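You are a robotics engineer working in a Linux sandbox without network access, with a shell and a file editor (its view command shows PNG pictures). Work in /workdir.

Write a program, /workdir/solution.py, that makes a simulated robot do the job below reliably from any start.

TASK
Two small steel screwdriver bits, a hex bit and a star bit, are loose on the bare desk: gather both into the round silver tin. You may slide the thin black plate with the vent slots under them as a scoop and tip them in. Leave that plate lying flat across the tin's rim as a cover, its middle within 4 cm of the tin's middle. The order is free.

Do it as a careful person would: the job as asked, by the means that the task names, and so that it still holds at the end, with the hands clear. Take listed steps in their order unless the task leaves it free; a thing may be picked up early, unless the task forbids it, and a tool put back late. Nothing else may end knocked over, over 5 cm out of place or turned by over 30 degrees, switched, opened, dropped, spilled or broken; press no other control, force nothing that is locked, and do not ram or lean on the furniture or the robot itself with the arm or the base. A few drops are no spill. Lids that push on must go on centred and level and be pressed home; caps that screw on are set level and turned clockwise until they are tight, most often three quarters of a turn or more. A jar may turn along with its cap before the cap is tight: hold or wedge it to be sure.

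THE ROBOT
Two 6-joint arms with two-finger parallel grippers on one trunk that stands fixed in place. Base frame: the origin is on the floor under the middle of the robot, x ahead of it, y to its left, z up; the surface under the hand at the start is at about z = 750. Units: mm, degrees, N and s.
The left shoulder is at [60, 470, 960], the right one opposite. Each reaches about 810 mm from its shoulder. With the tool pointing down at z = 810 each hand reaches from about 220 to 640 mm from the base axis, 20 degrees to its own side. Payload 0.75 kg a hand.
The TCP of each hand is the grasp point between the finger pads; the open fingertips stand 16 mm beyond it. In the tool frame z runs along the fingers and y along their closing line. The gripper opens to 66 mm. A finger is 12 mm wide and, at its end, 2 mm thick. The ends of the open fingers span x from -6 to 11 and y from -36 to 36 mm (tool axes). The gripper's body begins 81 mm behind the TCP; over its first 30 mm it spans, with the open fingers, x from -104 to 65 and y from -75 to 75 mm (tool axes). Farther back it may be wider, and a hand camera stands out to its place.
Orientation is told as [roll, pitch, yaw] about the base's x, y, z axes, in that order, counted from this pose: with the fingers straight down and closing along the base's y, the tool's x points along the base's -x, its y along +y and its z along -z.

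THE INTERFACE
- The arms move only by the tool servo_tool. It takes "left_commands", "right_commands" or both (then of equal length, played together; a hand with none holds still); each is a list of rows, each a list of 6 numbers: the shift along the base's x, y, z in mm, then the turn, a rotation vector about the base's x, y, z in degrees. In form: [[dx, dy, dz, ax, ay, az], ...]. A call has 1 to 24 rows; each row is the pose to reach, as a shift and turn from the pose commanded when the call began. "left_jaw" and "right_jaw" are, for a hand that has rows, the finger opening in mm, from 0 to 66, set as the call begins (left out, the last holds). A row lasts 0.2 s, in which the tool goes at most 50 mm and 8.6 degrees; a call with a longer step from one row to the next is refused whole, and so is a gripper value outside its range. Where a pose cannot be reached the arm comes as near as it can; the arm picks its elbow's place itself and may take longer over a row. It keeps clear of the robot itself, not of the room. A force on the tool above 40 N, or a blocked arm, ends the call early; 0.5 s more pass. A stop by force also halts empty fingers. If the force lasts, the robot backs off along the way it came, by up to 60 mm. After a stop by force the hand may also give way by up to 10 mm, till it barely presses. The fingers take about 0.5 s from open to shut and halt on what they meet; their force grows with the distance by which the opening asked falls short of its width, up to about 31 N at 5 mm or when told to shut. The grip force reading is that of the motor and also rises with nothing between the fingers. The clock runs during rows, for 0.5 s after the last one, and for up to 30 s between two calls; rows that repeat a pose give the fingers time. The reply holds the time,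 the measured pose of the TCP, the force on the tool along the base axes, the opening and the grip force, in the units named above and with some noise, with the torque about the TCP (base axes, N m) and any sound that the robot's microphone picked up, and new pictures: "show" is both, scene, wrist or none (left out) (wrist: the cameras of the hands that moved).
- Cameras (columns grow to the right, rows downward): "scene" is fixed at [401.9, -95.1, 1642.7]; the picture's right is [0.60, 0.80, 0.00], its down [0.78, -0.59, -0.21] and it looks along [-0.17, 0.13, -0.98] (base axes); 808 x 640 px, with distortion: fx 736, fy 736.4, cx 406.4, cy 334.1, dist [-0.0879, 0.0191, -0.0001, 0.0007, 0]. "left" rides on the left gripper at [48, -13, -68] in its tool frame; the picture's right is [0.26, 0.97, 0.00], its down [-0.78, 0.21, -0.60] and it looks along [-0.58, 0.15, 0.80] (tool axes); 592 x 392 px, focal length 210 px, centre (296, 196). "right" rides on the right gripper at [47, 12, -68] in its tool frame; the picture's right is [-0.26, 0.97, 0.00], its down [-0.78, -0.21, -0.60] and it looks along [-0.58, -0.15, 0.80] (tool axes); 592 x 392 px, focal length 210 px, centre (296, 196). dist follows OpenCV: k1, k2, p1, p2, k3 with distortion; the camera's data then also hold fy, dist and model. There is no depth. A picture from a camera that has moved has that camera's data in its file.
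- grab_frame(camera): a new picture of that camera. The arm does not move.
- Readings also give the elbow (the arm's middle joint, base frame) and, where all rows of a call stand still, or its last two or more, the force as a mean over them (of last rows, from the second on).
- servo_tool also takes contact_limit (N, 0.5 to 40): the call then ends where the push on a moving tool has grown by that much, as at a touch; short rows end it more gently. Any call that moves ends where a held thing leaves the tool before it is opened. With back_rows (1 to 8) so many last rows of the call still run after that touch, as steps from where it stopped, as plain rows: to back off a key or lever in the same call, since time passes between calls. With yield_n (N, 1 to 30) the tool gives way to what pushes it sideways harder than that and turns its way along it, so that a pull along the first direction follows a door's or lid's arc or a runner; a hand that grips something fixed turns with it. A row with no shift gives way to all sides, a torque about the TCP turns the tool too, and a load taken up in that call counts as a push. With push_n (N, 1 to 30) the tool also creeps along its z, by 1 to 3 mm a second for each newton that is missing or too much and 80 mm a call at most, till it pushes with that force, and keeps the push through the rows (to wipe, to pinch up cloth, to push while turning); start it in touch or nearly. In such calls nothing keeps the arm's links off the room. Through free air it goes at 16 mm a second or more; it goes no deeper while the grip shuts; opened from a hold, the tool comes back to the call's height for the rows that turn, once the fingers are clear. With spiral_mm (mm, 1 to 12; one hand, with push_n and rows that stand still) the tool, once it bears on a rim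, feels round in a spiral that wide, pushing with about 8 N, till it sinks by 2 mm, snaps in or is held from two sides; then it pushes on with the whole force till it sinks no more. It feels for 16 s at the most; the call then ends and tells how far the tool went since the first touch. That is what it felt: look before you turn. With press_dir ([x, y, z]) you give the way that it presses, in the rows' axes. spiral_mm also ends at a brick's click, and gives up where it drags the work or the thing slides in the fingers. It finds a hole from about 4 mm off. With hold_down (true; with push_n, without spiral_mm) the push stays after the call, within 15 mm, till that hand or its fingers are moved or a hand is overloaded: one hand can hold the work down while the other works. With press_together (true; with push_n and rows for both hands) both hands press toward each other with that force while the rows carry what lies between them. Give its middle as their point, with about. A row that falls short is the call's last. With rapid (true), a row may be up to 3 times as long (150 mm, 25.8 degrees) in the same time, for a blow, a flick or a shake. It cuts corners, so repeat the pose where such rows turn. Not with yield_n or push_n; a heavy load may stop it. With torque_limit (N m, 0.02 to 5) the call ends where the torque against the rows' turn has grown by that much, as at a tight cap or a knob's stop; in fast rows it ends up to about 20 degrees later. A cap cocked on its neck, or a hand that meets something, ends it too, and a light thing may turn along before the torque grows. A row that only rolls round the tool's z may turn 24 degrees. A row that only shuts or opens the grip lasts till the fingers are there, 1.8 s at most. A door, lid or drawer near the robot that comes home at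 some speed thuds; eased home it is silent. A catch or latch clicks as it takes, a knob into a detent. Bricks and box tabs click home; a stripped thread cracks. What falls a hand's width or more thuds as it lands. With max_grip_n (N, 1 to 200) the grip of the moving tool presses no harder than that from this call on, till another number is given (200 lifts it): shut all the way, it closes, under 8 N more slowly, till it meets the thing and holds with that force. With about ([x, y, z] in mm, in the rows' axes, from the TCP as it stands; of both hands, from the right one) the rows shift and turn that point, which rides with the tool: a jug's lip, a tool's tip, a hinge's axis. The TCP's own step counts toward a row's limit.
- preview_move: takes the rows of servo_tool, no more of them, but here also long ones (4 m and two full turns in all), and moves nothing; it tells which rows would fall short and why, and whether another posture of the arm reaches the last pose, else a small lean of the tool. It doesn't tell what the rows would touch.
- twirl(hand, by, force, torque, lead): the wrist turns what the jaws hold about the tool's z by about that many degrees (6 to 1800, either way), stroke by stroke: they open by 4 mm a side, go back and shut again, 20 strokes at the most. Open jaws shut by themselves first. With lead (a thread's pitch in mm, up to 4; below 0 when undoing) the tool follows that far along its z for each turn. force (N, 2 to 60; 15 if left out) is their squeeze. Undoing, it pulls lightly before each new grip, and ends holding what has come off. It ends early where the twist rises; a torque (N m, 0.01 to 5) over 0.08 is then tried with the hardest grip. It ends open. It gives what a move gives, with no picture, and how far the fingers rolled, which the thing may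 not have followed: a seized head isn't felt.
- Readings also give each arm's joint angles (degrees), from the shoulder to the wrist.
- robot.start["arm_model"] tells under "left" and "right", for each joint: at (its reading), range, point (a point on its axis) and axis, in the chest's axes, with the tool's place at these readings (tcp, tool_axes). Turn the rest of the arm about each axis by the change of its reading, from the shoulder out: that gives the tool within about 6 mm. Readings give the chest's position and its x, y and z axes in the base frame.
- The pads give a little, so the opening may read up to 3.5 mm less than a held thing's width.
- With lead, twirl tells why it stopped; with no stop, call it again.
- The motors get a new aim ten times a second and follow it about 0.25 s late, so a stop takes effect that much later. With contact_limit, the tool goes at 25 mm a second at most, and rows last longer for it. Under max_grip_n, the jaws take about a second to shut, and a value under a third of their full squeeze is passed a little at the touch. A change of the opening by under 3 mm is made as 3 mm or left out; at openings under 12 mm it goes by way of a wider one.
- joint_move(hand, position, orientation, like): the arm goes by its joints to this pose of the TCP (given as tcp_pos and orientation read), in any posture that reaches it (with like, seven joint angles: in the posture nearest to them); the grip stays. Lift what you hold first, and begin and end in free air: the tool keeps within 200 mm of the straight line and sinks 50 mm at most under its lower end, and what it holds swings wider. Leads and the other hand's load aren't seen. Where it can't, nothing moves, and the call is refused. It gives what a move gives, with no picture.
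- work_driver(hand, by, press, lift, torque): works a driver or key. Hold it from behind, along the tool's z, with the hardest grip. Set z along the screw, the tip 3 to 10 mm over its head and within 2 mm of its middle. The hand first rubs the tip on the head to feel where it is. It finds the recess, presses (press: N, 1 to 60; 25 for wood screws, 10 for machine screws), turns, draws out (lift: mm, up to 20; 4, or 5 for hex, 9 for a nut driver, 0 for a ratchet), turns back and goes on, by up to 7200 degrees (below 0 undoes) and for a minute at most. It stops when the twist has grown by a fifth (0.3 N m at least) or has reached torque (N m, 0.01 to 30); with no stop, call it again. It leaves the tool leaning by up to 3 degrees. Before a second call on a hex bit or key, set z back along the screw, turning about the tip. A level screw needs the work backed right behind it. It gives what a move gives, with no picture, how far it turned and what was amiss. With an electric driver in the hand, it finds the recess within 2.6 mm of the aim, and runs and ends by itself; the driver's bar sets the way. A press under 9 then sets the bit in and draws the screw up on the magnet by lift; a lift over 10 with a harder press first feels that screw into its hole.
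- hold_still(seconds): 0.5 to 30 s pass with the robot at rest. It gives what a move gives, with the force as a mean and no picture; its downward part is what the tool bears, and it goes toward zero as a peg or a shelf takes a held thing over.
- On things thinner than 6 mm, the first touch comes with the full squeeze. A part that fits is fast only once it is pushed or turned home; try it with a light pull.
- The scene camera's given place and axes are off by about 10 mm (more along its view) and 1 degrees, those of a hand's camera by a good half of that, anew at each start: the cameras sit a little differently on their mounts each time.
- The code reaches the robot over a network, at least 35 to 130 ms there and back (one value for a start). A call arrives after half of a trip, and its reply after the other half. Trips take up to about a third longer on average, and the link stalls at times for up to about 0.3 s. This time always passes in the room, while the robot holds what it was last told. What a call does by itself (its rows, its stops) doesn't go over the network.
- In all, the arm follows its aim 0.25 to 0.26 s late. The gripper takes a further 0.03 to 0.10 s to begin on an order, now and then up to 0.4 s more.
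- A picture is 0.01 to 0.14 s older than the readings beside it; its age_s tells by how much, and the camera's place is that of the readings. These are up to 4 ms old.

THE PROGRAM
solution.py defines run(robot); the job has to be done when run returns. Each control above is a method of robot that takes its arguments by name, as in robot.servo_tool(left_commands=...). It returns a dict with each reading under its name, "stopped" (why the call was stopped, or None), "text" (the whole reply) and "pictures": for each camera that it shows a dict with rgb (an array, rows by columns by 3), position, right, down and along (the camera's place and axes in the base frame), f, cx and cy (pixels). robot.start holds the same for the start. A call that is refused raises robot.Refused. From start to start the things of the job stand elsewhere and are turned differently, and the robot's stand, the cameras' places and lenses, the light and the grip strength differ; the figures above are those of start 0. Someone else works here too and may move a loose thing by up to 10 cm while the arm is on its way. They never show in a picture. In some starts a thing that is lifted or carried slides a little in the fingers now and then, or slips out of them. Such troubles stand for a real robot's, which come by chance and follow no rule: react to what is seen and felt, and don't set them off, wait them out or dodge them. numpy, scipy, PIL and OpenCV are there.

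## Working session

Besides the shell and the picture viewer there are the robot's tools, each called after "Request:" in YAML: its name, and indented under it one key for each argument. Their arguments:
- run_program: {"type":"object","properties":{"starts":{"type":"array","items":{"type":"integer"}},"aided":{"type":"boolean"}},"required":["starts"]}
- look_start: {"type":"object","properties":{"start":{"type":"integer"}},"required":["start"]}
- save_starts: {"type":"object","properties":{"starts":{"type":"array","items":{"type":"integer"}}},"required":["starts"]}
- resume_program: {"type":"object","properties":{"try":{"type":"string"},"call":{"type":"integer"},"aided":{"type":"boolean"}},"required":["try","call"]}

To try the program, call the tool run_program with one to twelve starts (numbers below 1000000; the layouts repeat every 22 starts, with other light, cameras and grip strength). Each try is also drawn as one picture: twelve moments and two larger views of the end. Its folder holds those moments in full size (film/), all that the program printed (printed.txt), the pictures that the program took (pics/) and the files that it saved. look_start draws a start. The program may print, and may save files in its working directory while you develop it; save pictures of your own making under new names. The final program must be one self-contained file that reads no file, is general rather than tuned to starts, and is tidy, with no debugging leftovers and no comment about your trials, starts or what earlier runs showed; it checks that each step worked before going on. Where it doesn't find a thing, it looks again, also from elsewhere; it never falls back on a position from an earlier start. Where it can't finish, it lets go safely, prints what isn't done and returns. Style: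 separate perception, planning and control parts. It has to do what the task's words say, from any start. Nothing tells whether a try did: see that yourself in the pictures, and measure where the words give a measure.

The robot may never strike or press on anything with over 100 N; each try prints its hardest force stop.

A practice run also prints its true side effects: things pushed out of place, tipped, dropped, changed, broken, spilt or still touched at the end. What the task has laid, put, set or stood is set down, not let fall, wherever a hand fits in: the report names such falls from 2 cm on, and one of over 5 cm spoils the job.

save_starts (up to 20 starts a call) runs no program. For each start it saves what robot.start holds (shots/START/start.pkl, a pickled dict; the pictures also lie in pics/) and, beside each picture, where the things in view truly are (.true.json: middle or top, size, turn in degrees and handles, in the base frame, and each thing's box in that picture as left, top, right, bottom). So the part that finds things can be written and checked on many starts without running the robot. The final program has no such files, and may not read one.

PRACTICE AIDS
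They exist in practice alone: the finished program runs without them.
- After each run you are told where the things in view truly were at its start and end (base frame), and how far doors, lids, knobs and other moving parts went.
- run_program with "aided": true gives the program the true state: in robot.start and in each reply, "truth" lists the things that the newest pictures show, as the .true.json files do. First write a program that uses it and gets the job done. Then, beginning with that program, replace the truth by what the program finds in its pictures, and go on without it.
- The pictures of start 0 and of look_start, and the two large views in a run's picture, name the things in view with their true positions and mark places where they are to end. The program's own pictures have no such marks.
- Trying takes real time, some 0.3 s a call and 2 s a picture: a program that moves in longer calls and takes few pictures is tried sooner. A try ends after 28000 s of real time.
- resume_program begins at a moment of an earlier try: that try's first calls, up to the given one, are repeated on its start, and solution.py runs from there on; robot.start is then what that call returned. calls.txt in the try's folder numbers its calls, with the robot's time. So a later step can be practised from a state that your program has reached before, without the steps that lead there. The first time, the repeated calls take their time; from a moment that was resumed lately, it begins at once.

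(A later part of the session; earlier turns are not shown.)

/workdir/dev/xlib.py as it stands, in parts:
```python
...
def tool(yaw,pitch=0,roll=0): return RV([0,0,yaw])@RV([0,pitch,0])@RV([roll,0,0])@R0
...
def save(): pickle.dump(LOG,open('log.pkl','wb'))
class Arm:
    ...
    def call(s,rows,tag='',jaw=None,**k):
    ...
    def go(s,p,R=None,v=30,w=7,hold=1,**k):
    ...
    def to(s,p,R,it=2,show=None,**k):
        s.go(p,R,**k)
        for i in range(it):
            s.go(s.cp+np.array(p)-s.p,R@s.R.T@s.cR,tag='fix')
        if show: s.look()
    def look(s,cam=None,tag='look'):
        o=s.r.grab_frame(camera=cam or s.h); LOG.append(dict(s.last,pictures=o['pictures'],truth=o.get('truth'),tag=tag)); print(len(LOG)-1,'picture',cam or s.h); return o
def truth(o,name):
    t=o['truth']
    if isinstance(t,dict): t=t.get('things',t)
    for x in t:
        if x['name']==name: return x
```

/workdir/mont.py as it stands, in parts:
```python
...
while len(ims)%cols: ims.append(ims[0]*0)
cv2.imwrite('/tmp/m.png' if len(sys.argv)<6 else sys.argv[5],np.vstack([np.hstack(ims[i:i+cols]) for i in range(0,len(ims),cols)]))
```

```bash
cd /workdir/runs/003_start0; ls . pics film | head -70 | tr '\n' ' '; head -60 printed.txt | cut -c1-170 | grep -v '^left_\|^right_'; cat pics/001*.true.json | head -c 600
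```

```text
.: calls.txt film film.png log.pkl pics printed.txt solution.py  film: 00_0s.png 01_5s.png 02_5s.png 03_12s.png 04_17s.png 05_23s.png 06_34s.png 07_40s.png 08_46s.png 09_51s.png 10_51s.png 11_51s.png  pics: 000_left.json 000_left.png 000_right.json 000_right.png 000_scene.json 000_scene.png 005_left.json 005_left.png 006_scene.json 006_scene.png 010_left.json 010_left.png 012_left.json 012_left.png 015_left.json 015_left.png 017_left.json 017_left.png 019_left.json 019_left.png 024_left.json 024_left.png 061_left.json 061_left.png 066_left.json 066_left.png 067_scene.json 067_scene.png <class 'list'> [{'name': 'hex bit', 'centre': [446.0, -140.0, 752.0], 'size': [4.0, 4.0, 28.0], 'yaw': -90.0, 'tilt': 90, 'foot_top_z': [750.0, 754.0]}, {'name': 'screw t
  0          t3.4 p[352.6 130.9 888. ] e[2.6 0.9 8. ] eR[-0.7  1.1  0.4] F[ 3.9 -4.   7.1] T[0.38, 0.21, -0.04] w66.0 g0.1 
  1 fix      t4.3 p[349.  129.7 879.6] e[1.6 0.6 7.6] eR[-0.6  1.3  0.1] F[ 3.3 -2.4  6.8] T[0.27, 0.33, 0.02] w66.0 g0.0 
  2 fix      t5.3 p[348.7 130.1 878.8] e[0.3 0.7 6.4] eR[-0.4  1.5 -0.2] F[ 3.7 -5.1  5.6] T[0.25, 0.33, 0.01] w66.0 g0.1 
3 picture left
time: 5.3
left joints allow a turn about the tool's z of: [130.0, -210.0]
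chest position: [-0.1, 0.1, 960.0]
chest axes: [[1.0, 0.0, 0.0], [0.0, 1.0, 0.0], [0.0, 0.0, 1.0]]
4 picture scene
dict_keys(['stopped', 'text', 'taken', 'truth', 'pictures'])
taken
  5          t6.6 p[349.3 129.4 837.5] e[-0.7 -0.6  7.5] eR[-0.7  0.9 -0.2] F[ 2.8 -4.4  6.8] T[0.37, 0.23, -0.05] w66.0 g0.0 
  6 fix      t7.5 p[352.1 131.4 830. ] e[1.4 0.8 7.5] eR[-0.7  1.1  0.1] F[ 4.1 -2.7  6.1] T[0.25, 0.29, 0.01] w66.0 g0.0 
  7 fix      t8.5 p[350.  129.5 829.2] e[1.4 0.3 6.7] eR[-0.7  1.2  0.2] F[ 4.2 -3.3  6. ] T[0.26, 0.33, 0.04] w66.0 g0.0 
8 picture left
  9 jaw      t9.9 p[349.5 130.3 827.9] e[0.9 1.1 5.4] eR[-0.7  1.2  0.2] F[ 5.2 -4.1  5.2] T[0.31, 0.34, -0.01] w40.0 g0.0 
10 picture left
 11 jaw      t11.7 p[348.8 130.3 827.5] e[0.2 1.1 5. ] eR[-0.6  1.2  0.3] F[ 0.8 -0.6  3.7] T[0.09, 0.15, 0.04] w19.9 g0.0 
12 picture left
 13 jaw      t13.1 p[348.6 130.6 827.1] e[0.  1.4 4.6] eR[-0.5  1.2  0.2] F[ 1.3 -0.7  3.6] T[-0.05, 0.06, 0.09] w0.0 g24.2 
14 picture left
 15 jaw      t14.8 p[348.9 130.8 827. ] e[0.3 1.6 4.5] eR[-0.4  1.2  0.1] F[-3.4  3.4  3. ] T[-0.23, -0.08, 0.03] w65.7 g0.0 
16 picture left
 17          t15.8 p[348.9 129.8 807.8] e[-1.1 -0.2  7.8] eR[-0.6  1.1 -0. ] F[ 3.4 -3.8  6.1] T[0.37, 0.22, -0.06] w65.7 g0.1 
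 18 fix      t16.7 p[352.1 131.3 800.1] e[1.  1.1 7.9] eR[-0.8  1.1 -0. ] F[ 3.7 -2.7  5.7] T[0.29, 0.36, 0.03] w65.7 g0.1 
 19 fix      t17.7 p[350.1 129.7 799.3] e[1.1 0.8 7.2] eR[-1.   1.1 -0. ] F[ 3.4 -4.3  5. ] T[0.26, 0.32, -0.01] w65.7 g0.1 
20 picture left
 21 x+1      t18.7 p[349.7 130.2 798.3] e[-0.3  1.3  6.2] eR[-0.9  1.2 -0. ] F[0.3 1.  4.9] T[0.18, 0.22, 0.0] w65.7 g0.0 
 22 x+1      t19.7 p[349.6 130.3 798.1] e[-1.4  1.4  6. ] eR[-0.8  1.2 -0. ] F[-2.3  1.2  3.3] T[-0.02, 0.04, 0.02] w65.7 g0.1 
 23 x+1      t20.6 p[349.5 130.3 797.7] e[-2.5  1.4  5.6] eR[-0.8  1.2 -0. ] F[-4.8  5.3  2.7] T[-0.16, -0.03, 0.1] w65.7 g0.0 
 24 x+1      t21.6 p[349.7 131.2 796.1] e[-3.3  2.3  4. ] eR[-0.5  1.4  0. ] F[-9.6 11.6  2.2] T[-0.35, -0.2, 0.02] w65.7 g0.0 
 25 x+1      t22.6 p[349.9 131.1 795.7] e[-4.1  2.2  3.6] eR[-0.4  1.5  0. ] F[-11.5  13.2   0.2] T[-0.37, -0.21, 0.08] w65.7 g0.2 
 26 x+1      t23.5 p[350.3 131.5 795.4] e[-4.7  2.6  3.3] eR[-0.4  1.5  0. ] F[-11.8  12.5   3.2] T[-0.29, -0.23, 0.1] w65.7 g0.1 
 27 x-1      t24.5 p[350.8 131.9 795.1] e[-3.2  3.   3. ] eR[-0.4  1.5  0. ] F[-7.6  8.4  2.6] T[-0.31, -0.15, 0.09] w65.7 g0.0 
 28 x-1      t25.4 p[351.  131.5 795.1] e[-2.   2.6  3. ] eR[-0.4  1.5  0. ] F[-3.6  4.9  1.5] T[-0.11, -0.06, 0.06] w65.7 g0.1 
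 29 x-1      t26.4 p[351.  131.4 795. ] e[-1.   2.5  2.9] eR[-0.4  1.5  0. ] F[0.  1.2 1.7] T[-0.03, 0.09, 0.0] w65.7 g0.0 
 30 x-1      t27.4 p[350.9 131.4 794.9] e[-0.1  2.5  2.8] eR[-0.4  1.5  0. ] F[0.1 1.1 2.3] T[0.01, 0.05, -0.02] w65.7 g0.2 
 31 x-1      t28.3 p[349.8 131.1 794.9] e[-0.2  2.2  2.8] eR[-0.4  1.5  0. ] F[ 4.  -3.6  1.4] T[0.14, 0.18, 0.02] w65.7 g0.0 
 32 x-1      t29.3 p[349.5 131.1 794.7] e[0.5 2.2 2.6] eR[-0.3  1.6  0. ] F[ 5.4 -4.4  2. ] T[0.22, 0.26, -0.01] w65.7 g0.0 
 33 x-1      t30.2 p[347.9 130.9 793.8] e[-0.1  2.   1.7] eR[-0.3  1.6  0.1] F[ 7.2 -7.5  2.2] T[0.28, 0.29, 0.01] w65.7 g0.2 
 34 x-1      t31.2 p[347.5 131.2 793.4] e[0.5 2.3 1.3] eR[-0.2  1.6  0.1] F[ 7.4 -6.8  1.4] T[0.29, 0.29, -0.02] w65.7 g0.0 
 35 z-1      t32.1 p[347.2 131.6 793. ] e[0.2 2.7 1.9] eR[-0.2  1.7  0.1] F[ 6.3 -6.5  1.4] T[0.25, 0.28, 0.01] w65.7 g0.1 
 36 z-1      t33.1 p[346.9 131.7 792.1] e[-0.1  2.8  2. ] eR[-0.2  1.6  0.1] F[ 6.9 -7.   0.9] T[0.25, 0.31, 0.01] w65.7 g0.1 cat: 'pics/001*.true.json': No such file or directory
```

```bash
cd /workdir; cat > mm.py <<'E'
import cv2,sys,numpy as np,glob,os
# usage: mm.py rundir cols scale names...
d=sys.argv[1];cols=int(sys.argv[2]);sc=float(sys.argv[3])
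fs=[]
for n in sys.argv[4:]: fs+=sorted(glob.glob(f'{d}/{n}.png'))
ims=[]
for f in fs:
    im=cv2.imread(f); im=cv2.resize(im,(int(592*sc),int(392*sc)),interpolation=cv2.INTER_AREA if sc<1 else cv2.INTER_CUBIC)
    cv2.putText(im,os.path.basename(f)[:-4],(5,18),0,0.55,(0,255,255),1); ims.append(im)
while len(ims)%cols: ims.append(ims[0]*0)
cv2.imwrite('/tmp/m.png',np.vstack([np.hstack(ims[i:i+cols]) for i in range(0,len(ims),cols)]))
E
python3 mm.py runs/003_start0/pics 3 1 '00[1-9]_left' '0[1-9]*_left'
```

```text
(no output)
```

View /tmp/m.png

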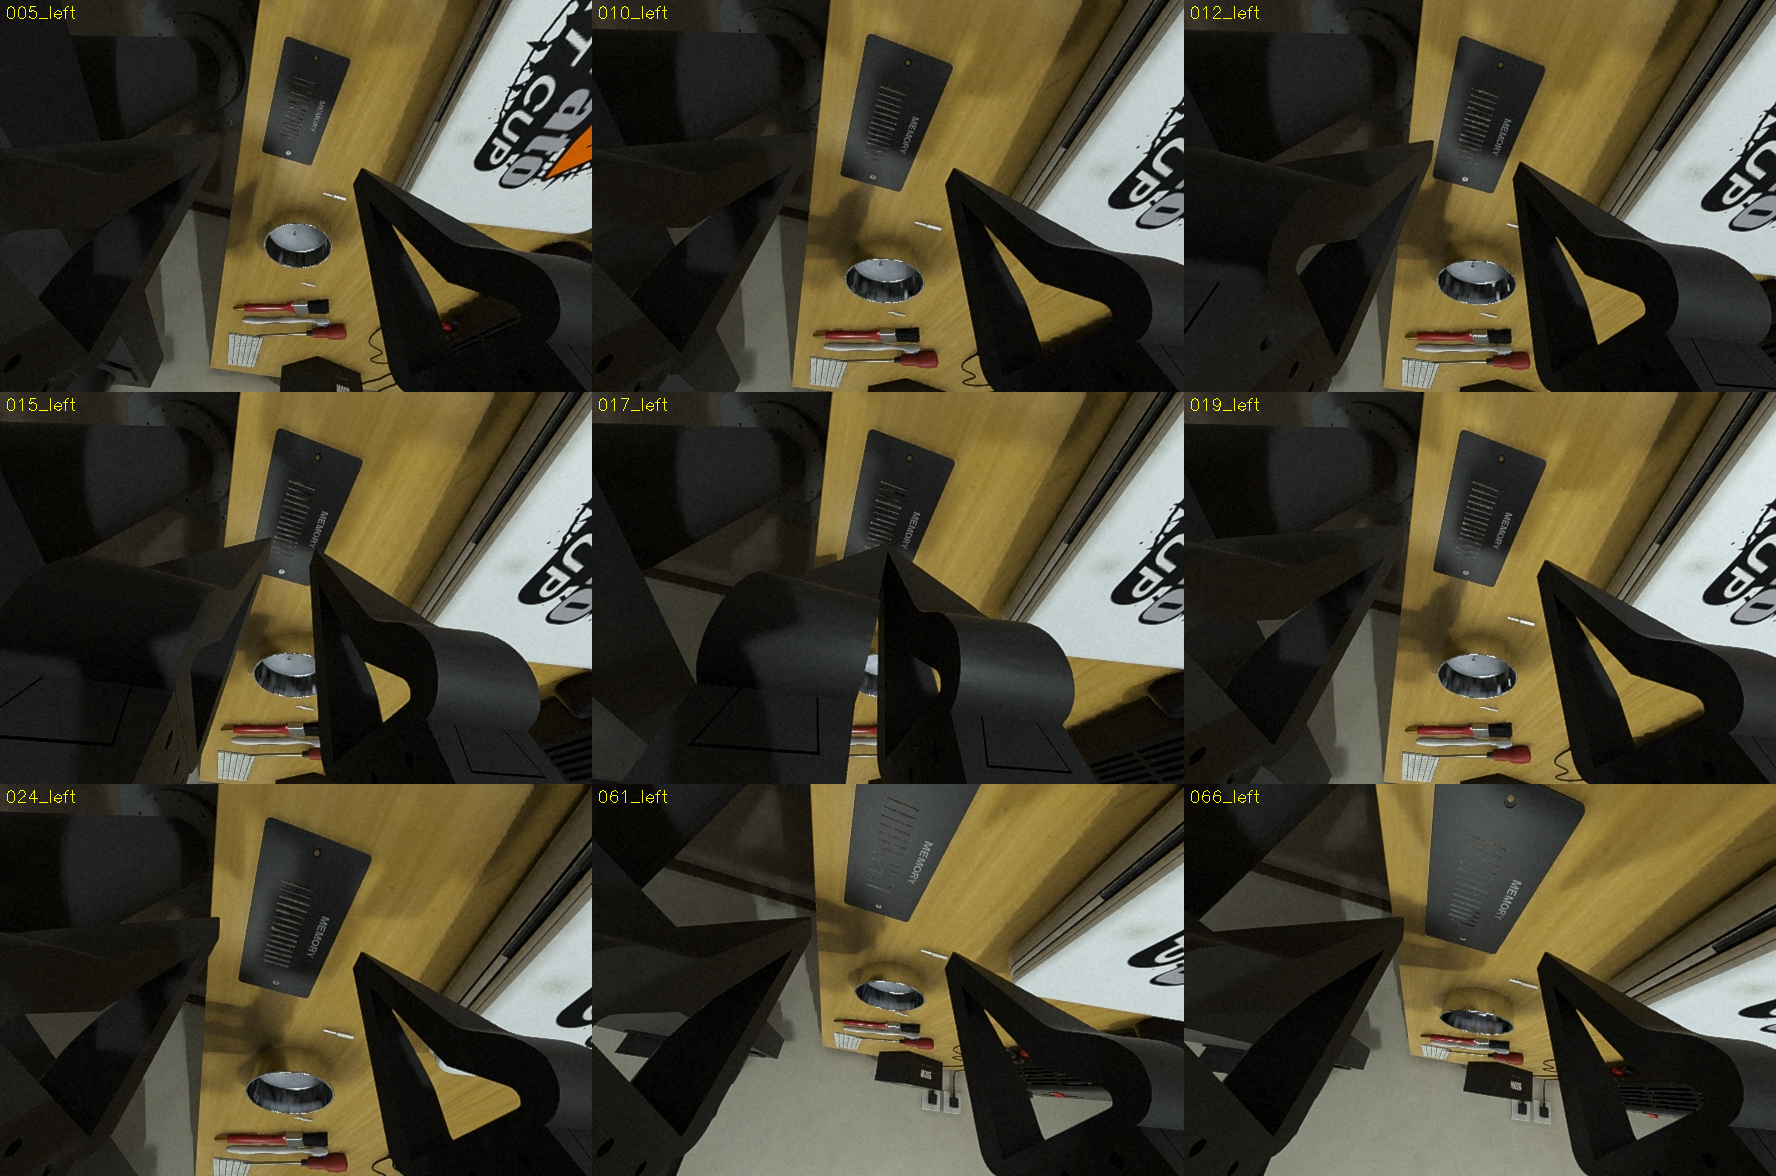

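View /workdir/runs/003_start0/film.png

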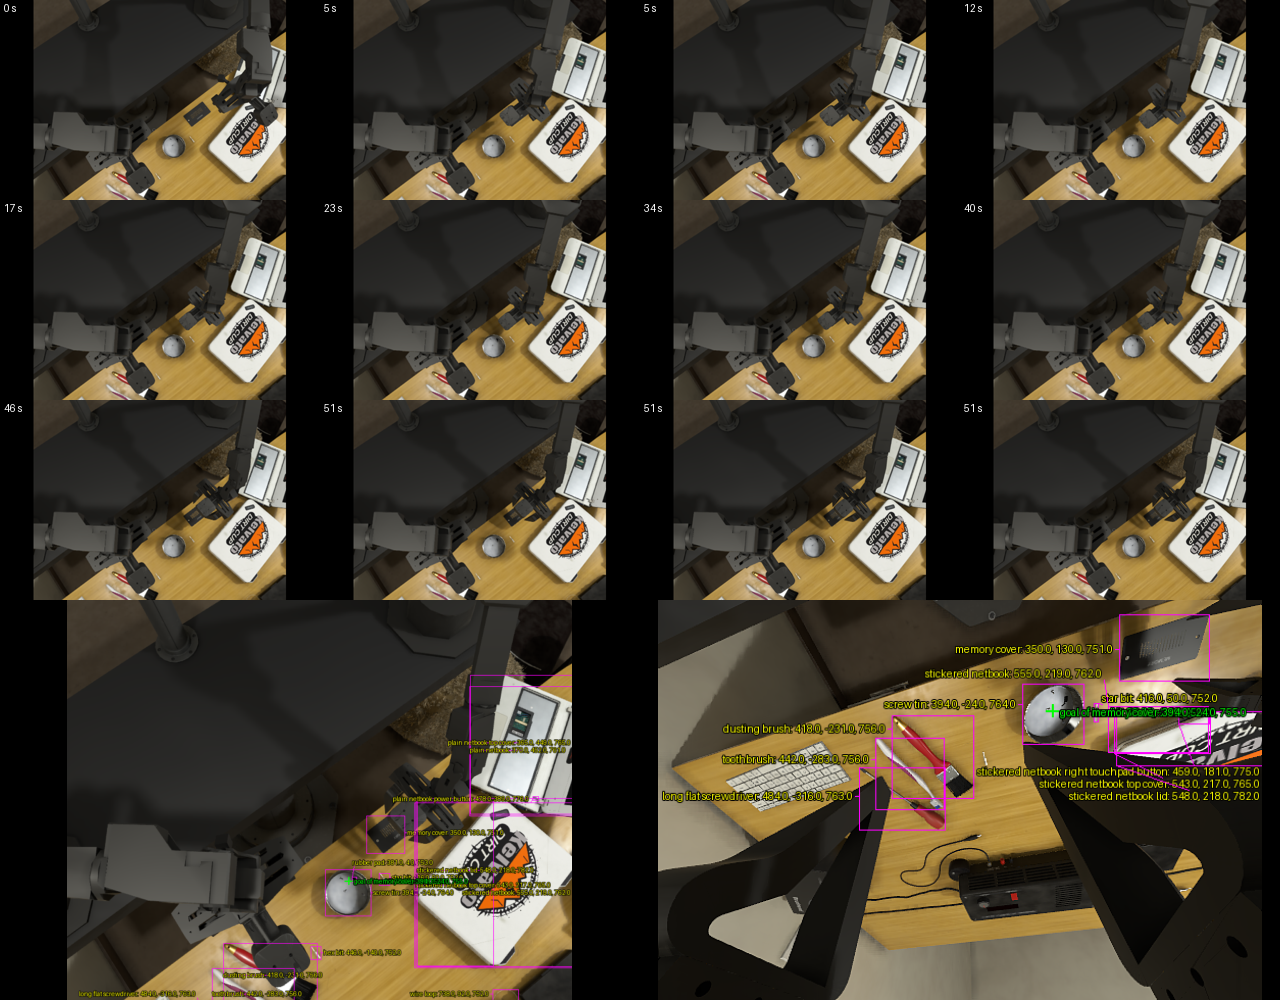

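```bash
cd /workdir; cat > dev/an.py <<'E'
import numpy as np,cv2,pickle,sys
from scipy.spatial.transform import Rotation as Ro
from scipy.ndimage import map_coordinates
from scipy.optimize import least_squares
np.set_printoptions(precision=2,suppress=True,linewidth=200)
R0=np.diag([-1.,1,-1])
def RPY(o): return Ro.from_euler('xyz',o,degrees=True).as_matrix()@R0
def rv(R): return Ro.from_matrix(R).as_rotvec(degrees=True)
def RV(v): return Ro.from_rotvec(v,degrees=True).as_matrix()
def camR(p):
    M=np.array([p['right'],p['down'],p['along']]).T
    u,_,v=np.linalg.svd(M); return u@v
def proj(p,X,c=None,R=None):
    R=camR(p) if R is None else R; c=p['position'] if c is None else c
    Y=(np.atleast_2d(X)-c)@R
    return Y[:,:2]/Y[:,2:]*p['f']+[p['cx']-.5,p['cy']-.5]
def back(p,uv,z,c=None,R=None):
    R=camR(p) if R is None else R; c=p['position'] if c is None else c
    d=np.c_[(np.atleast_2d(uv)-[p['cx']-.5,p['cy']-.5])/p['f'],np.ones(len(np.atleast_2d(uv)))]@R.T
    return c+d*((z-c[2])/d[:,2:])
def platepose(p,P,z=751.5):
    rgb=p['rgb'].astype(np.float32); Y=rgb[...,0]-rgb[...,2]
    wood=cv2.GaussianBlur(Y,(0,0),1)>22
    n,lab,st,cen=cv2.connectedComponentsWithStats((~wood).astype(np.uint8))
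    u=proj(p,[P[0],P[1],z])[0]
    best=min([i for i in range(1,n) if 1500<st[i,4]<40000],key=lambda i:np.linalg.norm(cen[i]-u))
    cnt=max(cv2.findContours((lab==best).astype(np.uint8),0,1)[0],key=len)[:,0].astype(float)
    cnt=cnt[(cnt[:,1]>2)]
    c0=p['position'];Rc=camR(p)
    W=back(p,cnt,z); off=np.r_[np.array(P[:2])-W[:,:2].mean(0),0]
    def res(x):
        W=back(p,cnt,z,c0+x[:3],RV(x[3:])@Rc)[:,:2]-P[:2]
        q=np.abs(W)-[27-3,50-3]
        return np.linalg.norm(np.maximum(q,0),axis=1)+np.minimum(q.max(1),0)-3
    x=least_squares(res,np.r_[off,0,0,0],loss='soft_l1').x
    # refine on subpixel edges
    G=rgb[...,0]
    for it in range(3):
        pts=[];con=[]
        for ax,h,l in [(0,27,45),(1,50,22)]:
            for sg in(-1,1):
                for t in np.linspace(-l,l,30):
                    X=np.zeros((25,3));X[:,ax]=sg*(h+np.linspace(-3,3,25));X[:,1-ax]=t;X+=[P[0],P[1],z]
                    uv=proj(p,X,c0+x[:3],RV(x[3:])@Rc)
                    if uv.min()<1: continue
                    g=map_coordinates(G,uv.T[::-1],order=1); a,b=g[:4].mean(),g[-4:].mean()
                    if b-a<20: continue
                    k=np.sum((b-g)/(b-a))-.5
                    pts.append([np.interp(k,np.arange(25),uv[:,0]),np.interp(k,np.arange(25),uv[:,1])]);con.append((ax,sg*h))
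        pts=np.array(pts);ax=np.array([c[0] for c in con]);hh=np.array([c[1] for c in con])
        def res(x):
            W=back(p,pts,z,c0+x[:3],RV(x[3:])@Rc)[:,:2]-P[:2]
            return W[np.arange(len(W)),ax]-hh
        r=least_squares(res,x,loss='cauchy',f_scale=.3);x=r.x
    return x,np.median(np.abs(r.fun)),len(pts)
if __name__=='__main__':
    L=pickle.load(open(sys.argv[1]+'/log.pkl','rb'))
    for i,o in enumerate(L):
        for h in('left','right'):
            p=(o.get('pictures') or {}).get(h)
            if p is None: continue
            R=RPY(o[h+'_orientation']);t=np.array(o[h+'_tcp_pos'])
            try: x,e,n=platepose(p,np.array([float(sys.argv[2]),float(sys.argv[3]),751]))
            except Exception as ex: print(i,ex);continue
            tcp=p['position']+x[:3]+RV(x[3:])@(t-p['position'])
            print(i,t,'mount',R.T@(p['position']-t),'dcam',x[:3],'drot',x[3:],'dtcp',tcp-t,round(e,2),n)
E
python3 dev/an.py runs/003_start0 350 130
```

```text
3 [348.7 130.1 878.8] mount [ 47.28 -11.99 -68.39] dcam [2.88 6.2  3.69] drot [-1.21  2.36  1.64] dtcp [1.43 5.07 4.25] 0.08 120
8 [350.  129.5 829.2] mount [ 47.52 -11.74 -68.18] dcam [3.16 5.68 4.19] drot [-0.95  2.36  2.02] dtcp [2.04 4.94 4.52] 0.07 120
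10 [349.5 130.3 827.9] mount [ 47.32 -11.94 -68.58] dcam [2.25 5.88 3.67] drot [-1.03  1.96  1.97] dtcp [1.55 5.05 4.13] 0.09 120
12 min() iterable argument is empty
14 min() iterable argument is empty
16 [348.9 130.8 827. ] mount [ 47.36 -12.22 -68.43] dcam [3.66 5.36 4.13] drot [-0.85  2.47  2.02] dtcp [2.37 4.76 4.34] 0.07 120
20 [350.1 129.7 799.3] mount [ 47.46 -11.8  -68.67] dcam [2.7  5.93 3.65] drot [-1.01  2.02  2.17] dtcp [2.12 5.17 4.09] 0.07 120
52 [350.8 129.8 830.6] mount [ 47.19 -12.1  -68.46] dcam [4.07 8.94 2.43] drot [-2.39  1.71  2.14] dtcp [5.57 7.72 5.07] 0.06 82
56 [350.1 130.3 798.7] mount [ 46.88 -12.08 -68.44] dcam [3.8  5.67 3.98] drot [-1.26  1.44  2.59] dtcp [5.99 5.35 5.23] 0.07 89
```

```bash
cd /workdir; sed -n '/^def camR/,/^if __name__/p' dev/an.py | head -n -1 > dev/pp.py; cat > dev/e2.py <<'E'
from scipy.ndimage import map_coordinates
from scipy.optimize import least_squares
def err(L,P):
    p=L.look()['pictures'][L.h]
    x,e,n=platepose(p,P)
    tcp=p['position']+x[:3]+RV(x[3:])@(L.p-p['position'])
    print('   true tcp',tcp,'dp',tcp-L.p,'drot',x[3:],'true R',rv(RV(x[3:])@L.R@tool(-90).T),n)
    return tcp-L.p,RV(x[3:])
def run(robot):
    P=np.array(truth(robot.start,'memory cover')['centre'])
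    L=Arm(robot,'left')
    try:
        R=tool(-90)
        L.to([P[0],P[1],810],R)
        dp,dR=err(L,P)
        L.to(np.array([P[0],P[1],785])-dp,dR.T@R)
        dp,dR=err(L,P)
        for i in range(9):
            L.go(L.cp+[0,0,-3],tag='down')
        L.look()
        L.call([[0]*6]*4,jaw=45,tag='close'); L.look()
        L.go(L.cp+[0,0,40],v=5,tag='lift'); L.look(); o=L.look('scene'); print(truth(o,'memory cover'))
    finally: save()
E
cat dev/xlib.py dev/pp.py dev/e2.py > solution.py
```

```text
(no output)
```

Request:
run_program:
  starts: [0]
  aided: true

```text
start 0: the program ran to its end; ended at 21 s after 23 calls; force stops 1, the hardest at 40 N; side effects: none; picture: runs/004_start0/film.png
truly, at the start (base frame, mm): hex bit middle [446.0, -140.0, 752.0], turned -90.0 degrees; screw tin middle [394.0, -24.0, 764.0], turned 93.0 degrees; star bit middle [416.0, 50.0, 752.0], turned -90.0 degrees; memory cover middle [350.0, 130.0, 751.0], turned -90.0 degrees; stickered netbook right touchpad button middle [459.0, 181.0, 775.0], slid to -0.0 (shut 0.0, open 1.0); stickered netbook left touchpad button middle [452.0, 221.0, 775.0], slid to -0.0 (shut 0.0, open 1.0); stickered netbook lid middle [548.0, 218.0, 782.0], turned to -0.0 degrees (shut 0.0, open 115.0); stickered netbook top cover middle [543.0, 217.0, 765.0], turned -80.0 degrees; stickered netbook middle [555.0, 219.0, 762.0], turned -80.0 degrees; rubber pad middle [381.0, 4.0, 753.0], turned 178.0 degrees; plain netbook right touchpad button middle [304.0, 393.0, 775.0], slid to -0.0 (shut 0.0, open 1.0); plain netbook power button middle [478.0, 389.0, 776.0], slid to -0.0 (shut 0.0, open 1.0); dusting brush middle [418.0, -231.0, 756.0], turned 23.0 degrees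; toothbrush middle [442.0, -283.0, 756.0], turned 21.0 degrees; plain netbook left touchpad button middle [285.0, 428.0, 775.0], slid to -0.0 (shut 0.0, open 1.0); plain netbook top cover middle [365.0, 449.0, 765.0], turned -61.0 degrees
truly, at the end (base frame, mm): hex bit middle [446.0, -140.0, 752.0], turned -90.0 degrees; screw tin middle [394.0, -24.0, 764.0], turned 93.0 degrees; star bit middle [416.0, 50.0, 752.0], turned -90.0 degrees; memory cover middle [348.0, 129.0, 751.0], turned -89.0 degrees; stickered netbook right touchpad button middle [459.0, 181.0, 775.0], slid to -0.0 (shut 0.0, open 1.0); rubber pad middle [381.0, 4.0, 753.0], turned 178.0 degrees; stickered netbook top cover middle [543.0, 217.0, 765.0], turned -80.0 degrees; stickered netbook middle [555.0, 219.0, 762.0], turned -80.0 degrees; stickered netbook lid middle [548.0, 218.0, 782.0], turned to -0.0 degrees (shut 0.0, open 115.0); plain netbook right touchpad button middle [304.0, 393.0, 775.0], slid to -0.0 (shut 0.0, open 1.0); plain netbook power button middle [478.0, 389.0, 776.0], slid to -0.0 (shut 0.0, open 1.0); plain netbook left touchpad button middle [285.0, 428.0, 775.0], slid to -0.0 (shut 0.0, open 1.0); plain netbook top cover middle [365.0, 449.0, 765.0], turned -61.0 degrees; plain netbook middle [370.0, 452.0, 761.0], turned -61.0 degrees; dusting brush middle [418.0, -231.0, 756.0], turned 23.0 degrees; toothbrush middle [442.0, -283.0, 756.0], turned 21.0 degrees
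truly, parts that move: stickered netbook right touchpad button slides from 0 (shut) to 1 (open) mm: -0 at the start, -0 to -0 on the way, -0 at the end; stickered netbook left touchpad button slides from 0 (shut) to 1 (open) mm: -0 at the start, -0 to -0 on the way, -0 at the end; stickered netbook lid turns from 0 (shut) to 115 (open) degrees: -0 at the start, -0 to -0 on the way, -0 at the end; plain netbook right touchpad button slides from 0 (shut) to 1 (open) mm: -0 at the start, -0 to -0 on the way, -0 at the end; plain netbook power button slides from 0 (shut) to 1 (open) mm: -0 at the start, -0 to -0 on the way, -0 at the end; plain netbook left touchpad button slides from 0 (shut) to 1 (open) mm: -0 at the start, -0 to -0 on the way, -0 at the end
0.27, 0.33, 0.06] w66.0 g0.0 
  2 fix      t5.3 p[349.5 130.6 808.5] e[0.4 1.  6.2] eR[-0.5  1.6 -0. ] F[ 4.  -5.5  4.9] T[0.25, 0.33, 0.03] w66.0 g0.1 
3 picture left
   true tcp [351.5 135.8 812.7] dp [2.  5.2 4.2] drot [-1.1  2.1  2.1] true R [-1.   2.4  1.9] 120
  4          t6.3 p[348.5 126.1 788.2] e[0.5 1.3 7.4] eR[-0.6  1.2  0.4] F[ 2.1 -1.3  6.3] T[0.3, 0.33, 0.03] w66.0 g0.0 
  5 fix      t7.3 p[348.2 124.2 780.6] e[0.7 0.7 7.1] eR[-0.7  1.2  0.2] F[ 4.3 -3.8  5.1] T[0.25, 0.26, 0.1] w66.0 g0.0 
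  6 fix      t8.3 p[347.6 124.6 779.9] e[0.3 0.4 6.2] eR[-0.8  1.3  0. ] F[ 3.6 -4.1  4.4] T[0.28, 0.3, 0.11] w66.0 g0.0 
7 picture left
   true tcp [349.8 130.6 784.1] dp [2.2 6.  4.2] drot [-1.1  2.1  2.2] true R [-0.1  0.1 -0.1] 120
  8 down     t9.3 p[347.6 124.9 777.8] e[0.3 0.7 7.1] eR[-0.8  1.3  0. ] F[ 2.4 -2.3  5.3] T[0.27, 0.3, 0.08] w66.0 g0.1 
  9 down     t10.3 p[347.5 125.  775.1] e[0.2 0.8 7.4] eR[-0.8  1.3  0. ] F[ 2.4 -2.4  5.5] T[0.27, 0.31, 0.06] w66.0 g0.0 
 10 down     t11.3 p[347.5 124.7 771.8] e[0.2 0.5 7.1] eR[-0.8  1.3 -0.1] F[ 0.4 -0.5  4. ] T[0.04, 0.06, 0.0] w66.0 g0.0 
 11 down     t12.3 p[346.9 125.9 768.4] e[-0.4  1.7  6.7] eR[-0.5  1.4 -0.1] F[-0.5  1.5  5.2] T[0.3, 0.29, 0.06] w66.0 g0.1 
 12 down     t13.3 p[346.8 125.8 765.2] e[-0.5  1.6  6.5] eR[-0.5  1.4 -0.1] F[-0.6  1.5  7.2] T[0.3, 0.2, 0.03] w66.0 g0.1 
 13 down     t14.2 p[347.1 125.7 765.1] e[-0.2  1.5  9.4] eR[-0.6  1.4  0.1] F[-1.6  0.8 10.8] T[0.33, 0.07, 0.12] w65.5 g0.0 
 14 down     t15.2 p[347.3 125.5 765. ] e[ 0.   1.3 12.3] eR[-0.6  1.2  0.4] F[-5.2  5.9 16.9] T[0.44, -0.04, 0.19] w65.2 g0.0 
 15 down     t16.1 p[347.8 125.6 764.7] e[ 0.5  1.4 15. ] eR[-0.7  1.2  0.6] F[-3.3  4.7 22.9] T[0.55, -0.22, 0.29] w64.6 g0.0 
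 16 down     t17.1 p[348.  125.5 764.6] e[ 0.7  1.3 17.9] eR[-0.7  1.1  0.7] F[-7.1  6.2 25.5] T[0.6, -0.32, 0.28] w64.5 g0.0 
17 picture left
 18 close    t18.0 p[348.5 125.  764.8] e[ 1.2  0.8 18.1] eR[-0.9  1.2  0.5] F[-2.5  3.6  0.3] T[-0.26, -0.37, -0.03] w54.3 g27.5 stopped in row 1 (left hand): the force on the tool passed its limit at 40 N (the readings are from after the stop); the commanded pose is now the measured one
19 picture left
 20 lift     t20.4 p[345.5 130.2 791.7] e[-1.8  6.   5. ] eR[0.6 1.9 0.9] F[-0.1  2.3 -9.6] T[-0.35, -0.29, -0.01] w60.6 g0.2 
21 picture left
22 picture scene
{'name': 'memory cover', 'centre': [348.0, 129.0, 751.0], 'size': [100.0, 54.0, 2.0], 'yaw': -89.0, 'tilt': 0, 'foot_top_z': [750.0, 752.0]}
```

```bash
cd /workdir; python3 mm.py runs/004_start0/pics 2 1.3 '0[1-9]*_left' '009_left'; ls runs/004_start0/pics/*.png
```

```text
runs/004_start0/pics/000_left.png
runs/004_start0/pics/000_right.png
runs/004_start0/pics/000_scene.png
runs/004_start0/pics/005_left.png
runs/004_start0/pics/009_left.png
runs/004_start0/pics/021_left.png
runs/004_start0/pics/023_left.png
runs/004_start0/pics/025_left.png
runs/004_start0/pics/026_scene.png
```

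View /tmp/m.png

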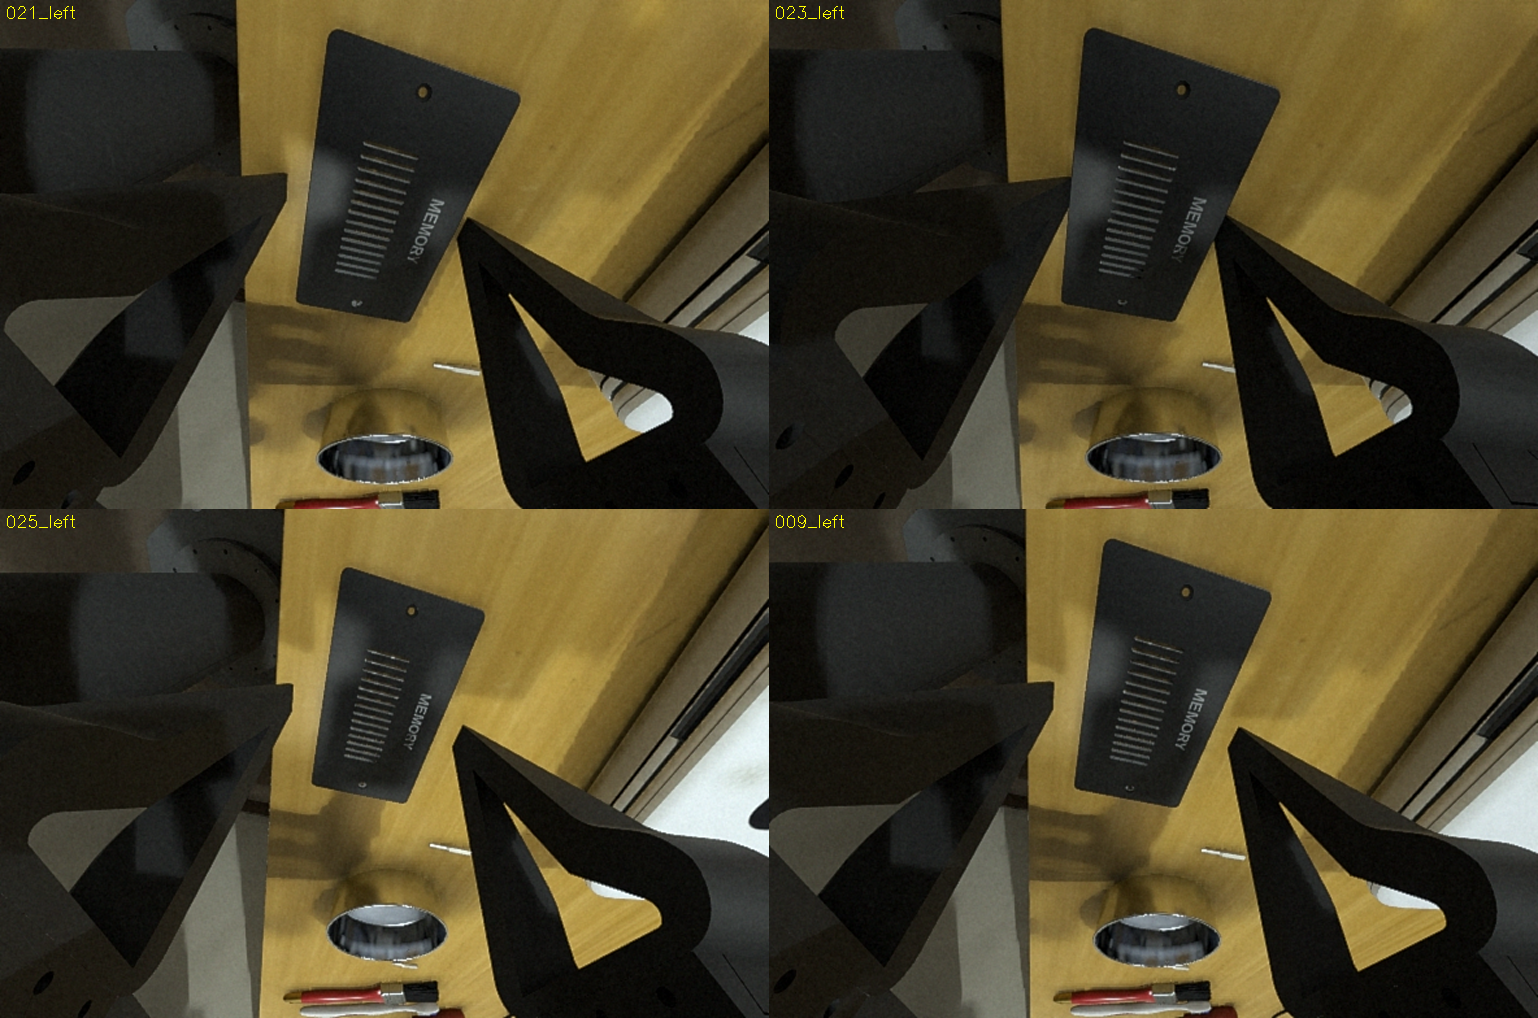

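```bash
cd /workdir; cat > dev/e3.py <<'E'
from scipy.ndimage import map_coordinates
from scipy.optimize import least_squares
def err(L,P):
    o=L.look(); p=o['pictures'][L.h]
    x,e,n=platepose(p,P)
    tcp=p['position']+x[:3]+RV(x[3:])@(L.p-p['position'])
    print('   true tcp',tcp,'dp',tcp-L.p,'drot',x[3:],'true R',rv(RV(x[3:])@L.R@tool(-90).T),n)
    return tcp-L.p,RV(x[3:])
def run(robot):
    P=np.array(truth(robot.start,'memory cover')['centre'])
    L=Arm(robot,'left')
    try:
      for pitch,roll in [(0,0),(-20,0),(-20,1.5),(-20,-1.5),(-35,0)]:
        print('=====',pitch,roll)
        R=tool(-90,pitch,roll)
        T=np.array([P[0],P[1],750])-16*R[:,2]
        L.to(T+[0,0,40],R,it=0,jaw=66)
        dp,dR=err(L,P)
        L.to(T+[0,0,18]-dp,dR.T@R)
        dp,dR=err(L,P)
        L.to(T+[0,0,10]-dp,dR.T@R,it=1)
        for i in range(12):
            z=L.p[2]
            L.go(L.cp+[0,0,-2],tag='down')
            if z-L.p[2]<0.6 and i>1: break
        L.call([[0]*6]*4,jaw=45,tag='close'); L.look()
        c=L.cp.copy()
        L.go(L.cp+[0,0,30],v=5,tag='lift'); o=L.look(); print('RESULT',pitch,roll,truth(o,'memory cover'))
        L.go(c+[0,0,2],v=5,tag='lower')
        L.call([[0]*6]*4,jaw=66,tag='open')
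        L.go(L.cp+[0,0,30],v=5,tag='lift'); o=L.look(); t=truth(o,'memory cover');print(t); P=np.array(t['centre'])
    finally: save()
E
cat dev/xlib.py dev/pp.py dev/e3.py > solution.py
```

```text
(no output)
```

Request:
run_program:
  starts: [0]
  aided: true

```text
start 0: the program crashed; ended at 81 s after 83 calls; force stops 0; side effects: none; picture: runs/005_start0/film.png
truly, at the start (base frame, mm): hex bit middle [446.0, -140.0, 752.0], turned -90.0 degrees; screw tin middle [394.0, -24.0, 764.0], turned 93.0 degrees; star bit middle [416.0, 50.0, 752.0], turned -90.0 degrees; memory cover middle [350.0, 130.0, 751.0], turned -90.0 degrees; stickered netbook right touchpad button middle [459.0, 181.0, 775.0], slid to -0.0 (shut 0.0, open 1.0); stickered netbook left touchpad button middle [452.0, 221.0, 775.0], slid to -0.0 (shut 0.0, open 1.0); stickered netbook lid middle [548.0, 218.0, 782.0], turned to -0.0 degrees (shut 0.0, open 115.0); stickered netbook top cover middle [543.0, 217.0, 765.0], turned -80.0 degrees; stickered netbook middle [555.0, 219.0, 762.0], turned -80.0 degrees; rubber pad middle [381.0, 4.0, 753.0], turned 178.0 degrees; plain netbook right touchpad button middle [304.0, 393.0, 775.0], slid to -0.0 (shut 0.0, open 1.0); plain netbook power button middle [478.0, 389.0, 776.0], slid to -0.0 (shut 0.0, open 1.0); dusting brush middle [418.0, -231.0, 756.0], turned 23.0 degrees; toothbrush middle [442.0, -283.0, 756.0], turned 21.0 degrees; plain netbook left touchpad button middle [285.0, 428.0, 775.0], slid to -0.0 (shut 0.0, open 1.0); plain netbook top cover middle [365.0, 449.0, 765.0], turned -61.0 degrees
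truly, at the end (base frame, mm): hex bit middle [446.0, -140.0, 752.0], turned -90.0 degrees; screw tin middle [394.0, -24.0, 764.0], turned 93.0 degrees; star bit middle [416.0, 50.0, 752.0], turned -90.0 degrees; memory cover middle [330.0, 127.0, 751.0], turned -85.0 degrees; stickered netbook left touchpad button middle [452.0, 221.0, 775.0], slid to -0.0 (shut 0.0, open 1.0); stickered netbook right touchpad button middle [459.0, 181.0, 775.0], slid to -0.0 (shut 0.0, open 1.0); plain netbook right touchpad button middle [304.0, 393.0, 775.0], slid to -0.0 (shut 0.0, open 1.0); stickered netbook top cover middle [543.0, 217.0, 765.0], turned -80.0 degrees; rubber pad middle [381.0, 4.0, 753.0], turned 178.0 degrees; stickered netbook lid middle [548.0, 218.0, 782.0], turned to -0.0 degrees (shut 0.0, open 115.0); stickered netbook middle [555.0, 219.0, 762.0], turned -80.0 degrees; plain netbook power button middle [478.0, 389.0, 776.0], slid to -0.0 (shut 0.0, open 1.0); plain netbook top cover middle [365.0, 449.0, 765.0], turned -61.0 degrees; plain netbook middle [370.0, 452.0, 761.0], turned -61.0 degrees; dusting brush middle [418.0, -231.0, 756.0], turned 23.0 degrees; toothbrush middle [442.0, -283.0, 756.0], turned 21.0 degrees
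truly, parts that move: stickered netbook right touchpad button slides from 0 (shut) to 1 (open) mm: -0 at the start, -0 to -0 on the way, -0 at the end; stickered netbook left touchpad button slides from 0 (shut) to 1 (open) mm: -0 at the start, -0 to -0 on the way, -0 at the end; stickered netbook lid turns from 0 (shut) to 115 (open) degrees: -0 at the start, -0 to -0 on the way, -0 at the end; plain netbook right touchpad button slides from 0 (shut) to 1 (open) mm: -0 at the start, -0 to -0 on the way, -0 at the end; plain netbook power button slides from 0 (shut) to 1 (open) mm: -0 at the start, -0 to -0 on the way, -0 at the end; plain netbook left touchpad button slides from 0 (shut) to 1 (open) mm: -0 at the start, -0 to -0 on the way, -0 at the end
.9 767.1] e[-4.8  3.1  6.5] eR[-0.2  1.7 -0.4] F[-9.4  9.6 13. ] T[0.21, 0.11, 0.04] w65.2 g0.1 
 68 down     t67.2 p[333.5 130.7 766.9] e[-4.8  2.9  8.3] eR[-0.1  1.7 -0.4] F[-10.3  11.9  13.9] T[0.28, 0.11, 0.1] w65.1 g0.0 
 69 close    t68.8 p[336.4 129.9 766.6] e[-1.9  2.1  8. ] eR[-0.5  1.3 -0.2] F[-6.9  7.2  9.9] T[0.18, 0.35, -0.11] w45.1 g0.3 
70 picture left
 71 lift     t70.8 p[332.4 134.5 778.2] e[ -5.9   6.7 -10.4] eR[ 1.   2.6 -0.4] F[ 1.3 -0.6 -9.4] T[-0.16, -0.34, 0.15] w45.1 g0.0 
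72 picture left
RESULT -20 -1.5 {'name': 'memory cover', 'centre': [330.0, 128.0, 751.0], 'size': [100.0, 54.0, 2.0], 'yaw': -85.0, 'tilt': 0, 'foot_top_z': [750.0, 752.0]}
 73 lower    t72.8 p[336.3 130.1 766.8] e[-2.   2.3  6.2] eR[-0.3  1.4 -0.4] F[-3.6  5.4  9.9] T[0.23, 0.41, -0.16] w45.1 g0.3 
 74 open     t74.4 p[334.4 129.2 766.9] e[-3.9  1.4  6.3] eR[-0.4  1.7 -0.3] F[-5.9  5.3 11.2] T[0.31, -0.1, 0.07] w65.0 g0.1 
 75 lift     t76.3 p[331.5 133.2 780.9] e[-6.8  5.4 -9.7] eR[ 0.9  2.4 -0.7] F[ 1.3 -2.1 -9.3] T[-0.2, -0.35, 0.15] w66.0 g0.1 
76 picture left
{'name': 'memory cover', 'centre': [330.0, 127.0, 751.0], 'size': [100.0, 54.0, 2.0], 'yaw': -85.0, 'tilt': 0, 'foot_top_z': [750.0, 752.0]}
===== -35 0
 77          t77.7 p[327.2 137.9 797.4] e[-2.8  1.7 -5.7] eR[ 0.7  2.1 -0.8] F[ 10.8 -10.4  -9. ] T[0.21, -0.34, 0.16] w66.0 g0.1 
78 picture left
   true tcp [337.   12.8 705.7] dp [   9.8 -125.1  -91.7] drot [15.2 51.6  5.2] true R [-17.   50.1  20.5] 3
 79          t79.3 p[323.9 193.9 832.8] e[  3.7 -67.4 -40. ] eR[ 9.5 30.2  1.8] F[10.5 -7.7 -8.3] T[0.43, -0.05, 0.15] w66.0 g0.1 
 80 fix      t80.0 p[324.3 194.4 834.2] e[   7.7 -134.2  -78.5] eR[18.8 60.4  3.4] F[ 9.1 -7.1 -9. ] T[0.28, -0.03, 0.21] w66.0 g0.1 
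 81 fix      t80.8 p[325.  194.7 836. ] e[  12.5 -200.8 -115.3] eR[28.2 90.1  5.1] F[ 9.1 -8.4 -8.5] T[0.22, 0.0, 0.19] w66.0 g0.1 
82 picture left
Traceback (most recent call last):
  File "solution.py", line 113, in run
    dp,dR=err(L,P)
          ~~~^^^^^
  File "solution.py", line 98, in err
    x,e,n=platepose(p,P)
          ~~~~~~~~~^^^^^
  File "solution.py", line 64, in platepose
    best=min([i for i in range(1,n) if 1500<st[i,4]<40000],key=lambda i:np.linalg.norm(cen[i]-u))
ValueError: min() iterable argument is empty
```

```bash
cd /workdir; grep -A1 'RESULT\|=====\|true tcp' runs/005_start0/printed.txt | grep 'RESULT\|====\|true tcp' | cut -c1-200;  grep 'close\|lift' runs/005_start0/printed.txt | cut -c1-170
```

```text
===== 0 0
   true tcp [354.  135.2 818.4] dp [2.4 5.1 4.4] drot [-1.   2.3  2.1] true R [-1.8  3.3  2.4] 120
   true tcp [349.4 131.2 782.3] dp [2.3 6.1 4. ] drot [-1.1  2.   2.3] true R [-0.  -0.1 -0.1] 120
RESULT 0 0 {'name': 'memory cover', 'centre': [342.0, 131.0, 751.0], 'size': [100.0, 54.0, 2.0], 'yaw': -89.0, 'tilt': 0, 'foot_top_z': [750.0, 752.0]}
===== -20 0
   true tcp [342.5 143.9 803. ] dp [5.7 4.6 5. ] drot [-1.1  1.8  1.8] true R [-20.6   4.2   1.9] 120
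   true tcp [341.2 137.6 782.7] dp [5.4 5.9 5.1] drot [-1.   1.5  1.9] true R [-19.9  -0.4   0.1] 119
RESULT -20 0 {'name': 'memory cover', 'centre': [337.0, 135.0, 762.0], 'size': [100.0, 54.0, 2.0], 'yaw': -90.0, 'tilt': 2, 'foot_top_z': [760.0, 764.0]}
===== -20 1.5
   true tcp [344.9 142.6 802.3] dp [5.7 4.9 4.8] drot [-1.1  1.7  2. ] true R [-20.4   1.9   2.4] 119
   true tcp [342.3 136.  781.9] dp [5.9 6.2 4.8] drot [-1.   1.7  2. ] true R [-20.   -1.6   0.5] 117
RESULT -20 1.5 {'name': 'memory cover', 'centre': [335.0, 134.0, 763.0], 'size': [100.0, 54.0, 2.0], 'yaw': -88.0, 'tilt': 1, 'foot_top_z': [761.0, 765.0]}
===== -20 -1.5
   true tcp [338.7 145.1 799.2] dp [5.9 3.9 5.2] drot [-1.2  1.8  0.4] true R [-20.2   6.1   0.5] 120
   true tcp [340.  136.4 782. ] dp [5.4 5.5 5. ] drot [-0.9  1.6  0.5] true R [-19.5   1.2  -0.1] 120
RESULT -20 -1.5 {'name': 'memory cover', 'centre': [330.0, 128.0, 751.0], 'size': [100.0, 54.0, 2.0], 'yaw': -85.0, 'tilt': 0, 'foot_top_z': [750.0, 752.0]}
===== -35 0
   true tcp [337.   12.8 705.7] dp [   9.8 -125.1  -91.7] drot [15.2 51.6  5.2] true R [-17.   50.1  20.5] 3
 11 close    t12.8 p[347.7 127.  767.2] e[-2.4  4.2  6.3] eR[-0.2  1.5 -0.2] F[-5.4  7.5  7.6] T[-0.01, 0.26, 0.03] w45.8 g2.5 
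 13 lift     t14.8 p[343.8 132.2 777.6] e[ -6.3   9.4 -13.3] eR[ 1.4  2.6 -0. ] F[-2.1  3.3 -9.5] T[-0.31, -0.31, -0.07] w45.0 g0.0 
 17 lift     t20.8 p[344.  131.9 779.7] e[ -6.1   9.1 -13.2] eR[ 1.5  2.6 -0. ] F[-1.9  4.3 -9.5] T[-0.3, -0.29, -0.03] w66.0 g0.0 
 31 close    t32.8 p[339.7 129.9 766. ] e[-0.9  2.5  8.4] eR[-0.7  1.1 -0. ] F[-7.5  8.2  8.1] T[0.0, -0.08, 0.08] w54.1 g29.3 
 33 lift     t34.8 p[334.7 134.3 776.8] e[ -5.9   6.9 -10.8] eR[ 1.   2.6 -0.1] F[-0.2  0.  -9.7] T[-0.17, -0.33, 0.13] w54.1 g29.4 
 37 lift     t40.3 p[334.6 133.8 779.8] e[-6.   6.4 -9.8] eR[ 1.   2.5 -0.3] F[ 2.2 -3.2 -9.7] T[-0.21, -0.33, 0.15] w66.0 g0.1 
 50 close    t50.8 p[334.9 129.7 766.1] e[-4.6  1.   7.3] eR[-0.4  1.6 -0.5] F[-5.9  4.3  9.7] T[0.29, 0.5, -0.19] w54.3 g29.0 
 52 lift     t52.8 p[332.1 135.2 778. ] e[ -7.4   6.5 -10.8] eR[ 1.   2.7 -0.7] F[-1.  -0.5 -9.3] T[-0.18, -0.31, 0.16] w54.1 g28.6 
 56 lift     t58.4 p[333.5 134.3 780.8] e[ -6.    5.6 -10. ] eR[ 0.8  2.4 -0.5] F[ 3.1 -1.8 -9.9] T[-0.22, -0.36, 0.15] w66.0 g0.1 
 69 close    t68.8 p[336.4 129.9 766.6] e[-1.9  2.1  8. ] eR[-0.5  1.3 -0.2] F[-6.9  7.2  9.9] T[0.18, 0.35, -0.11] w45.1 g0.3 
 71 lift     t70.8 p[332.4 134.5 778.2] e[ -5.9   6.7 -10.4] eR[ 1.   2.6 -0.4] F[ 1.3 -0.6 -9.4] T[-0.16, -0.34, 0.15] w45.1 g0.0 
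 75 lift     t76.3 p[331.5 133.2 780.9] e[-6.8  5.4 -9.7] eR[ 0.9  2.4 -0.7] F[ 1.3 -2.1 -9.3] T[-0.2, -0.35, 0.15] w66.0 g0.1 
```

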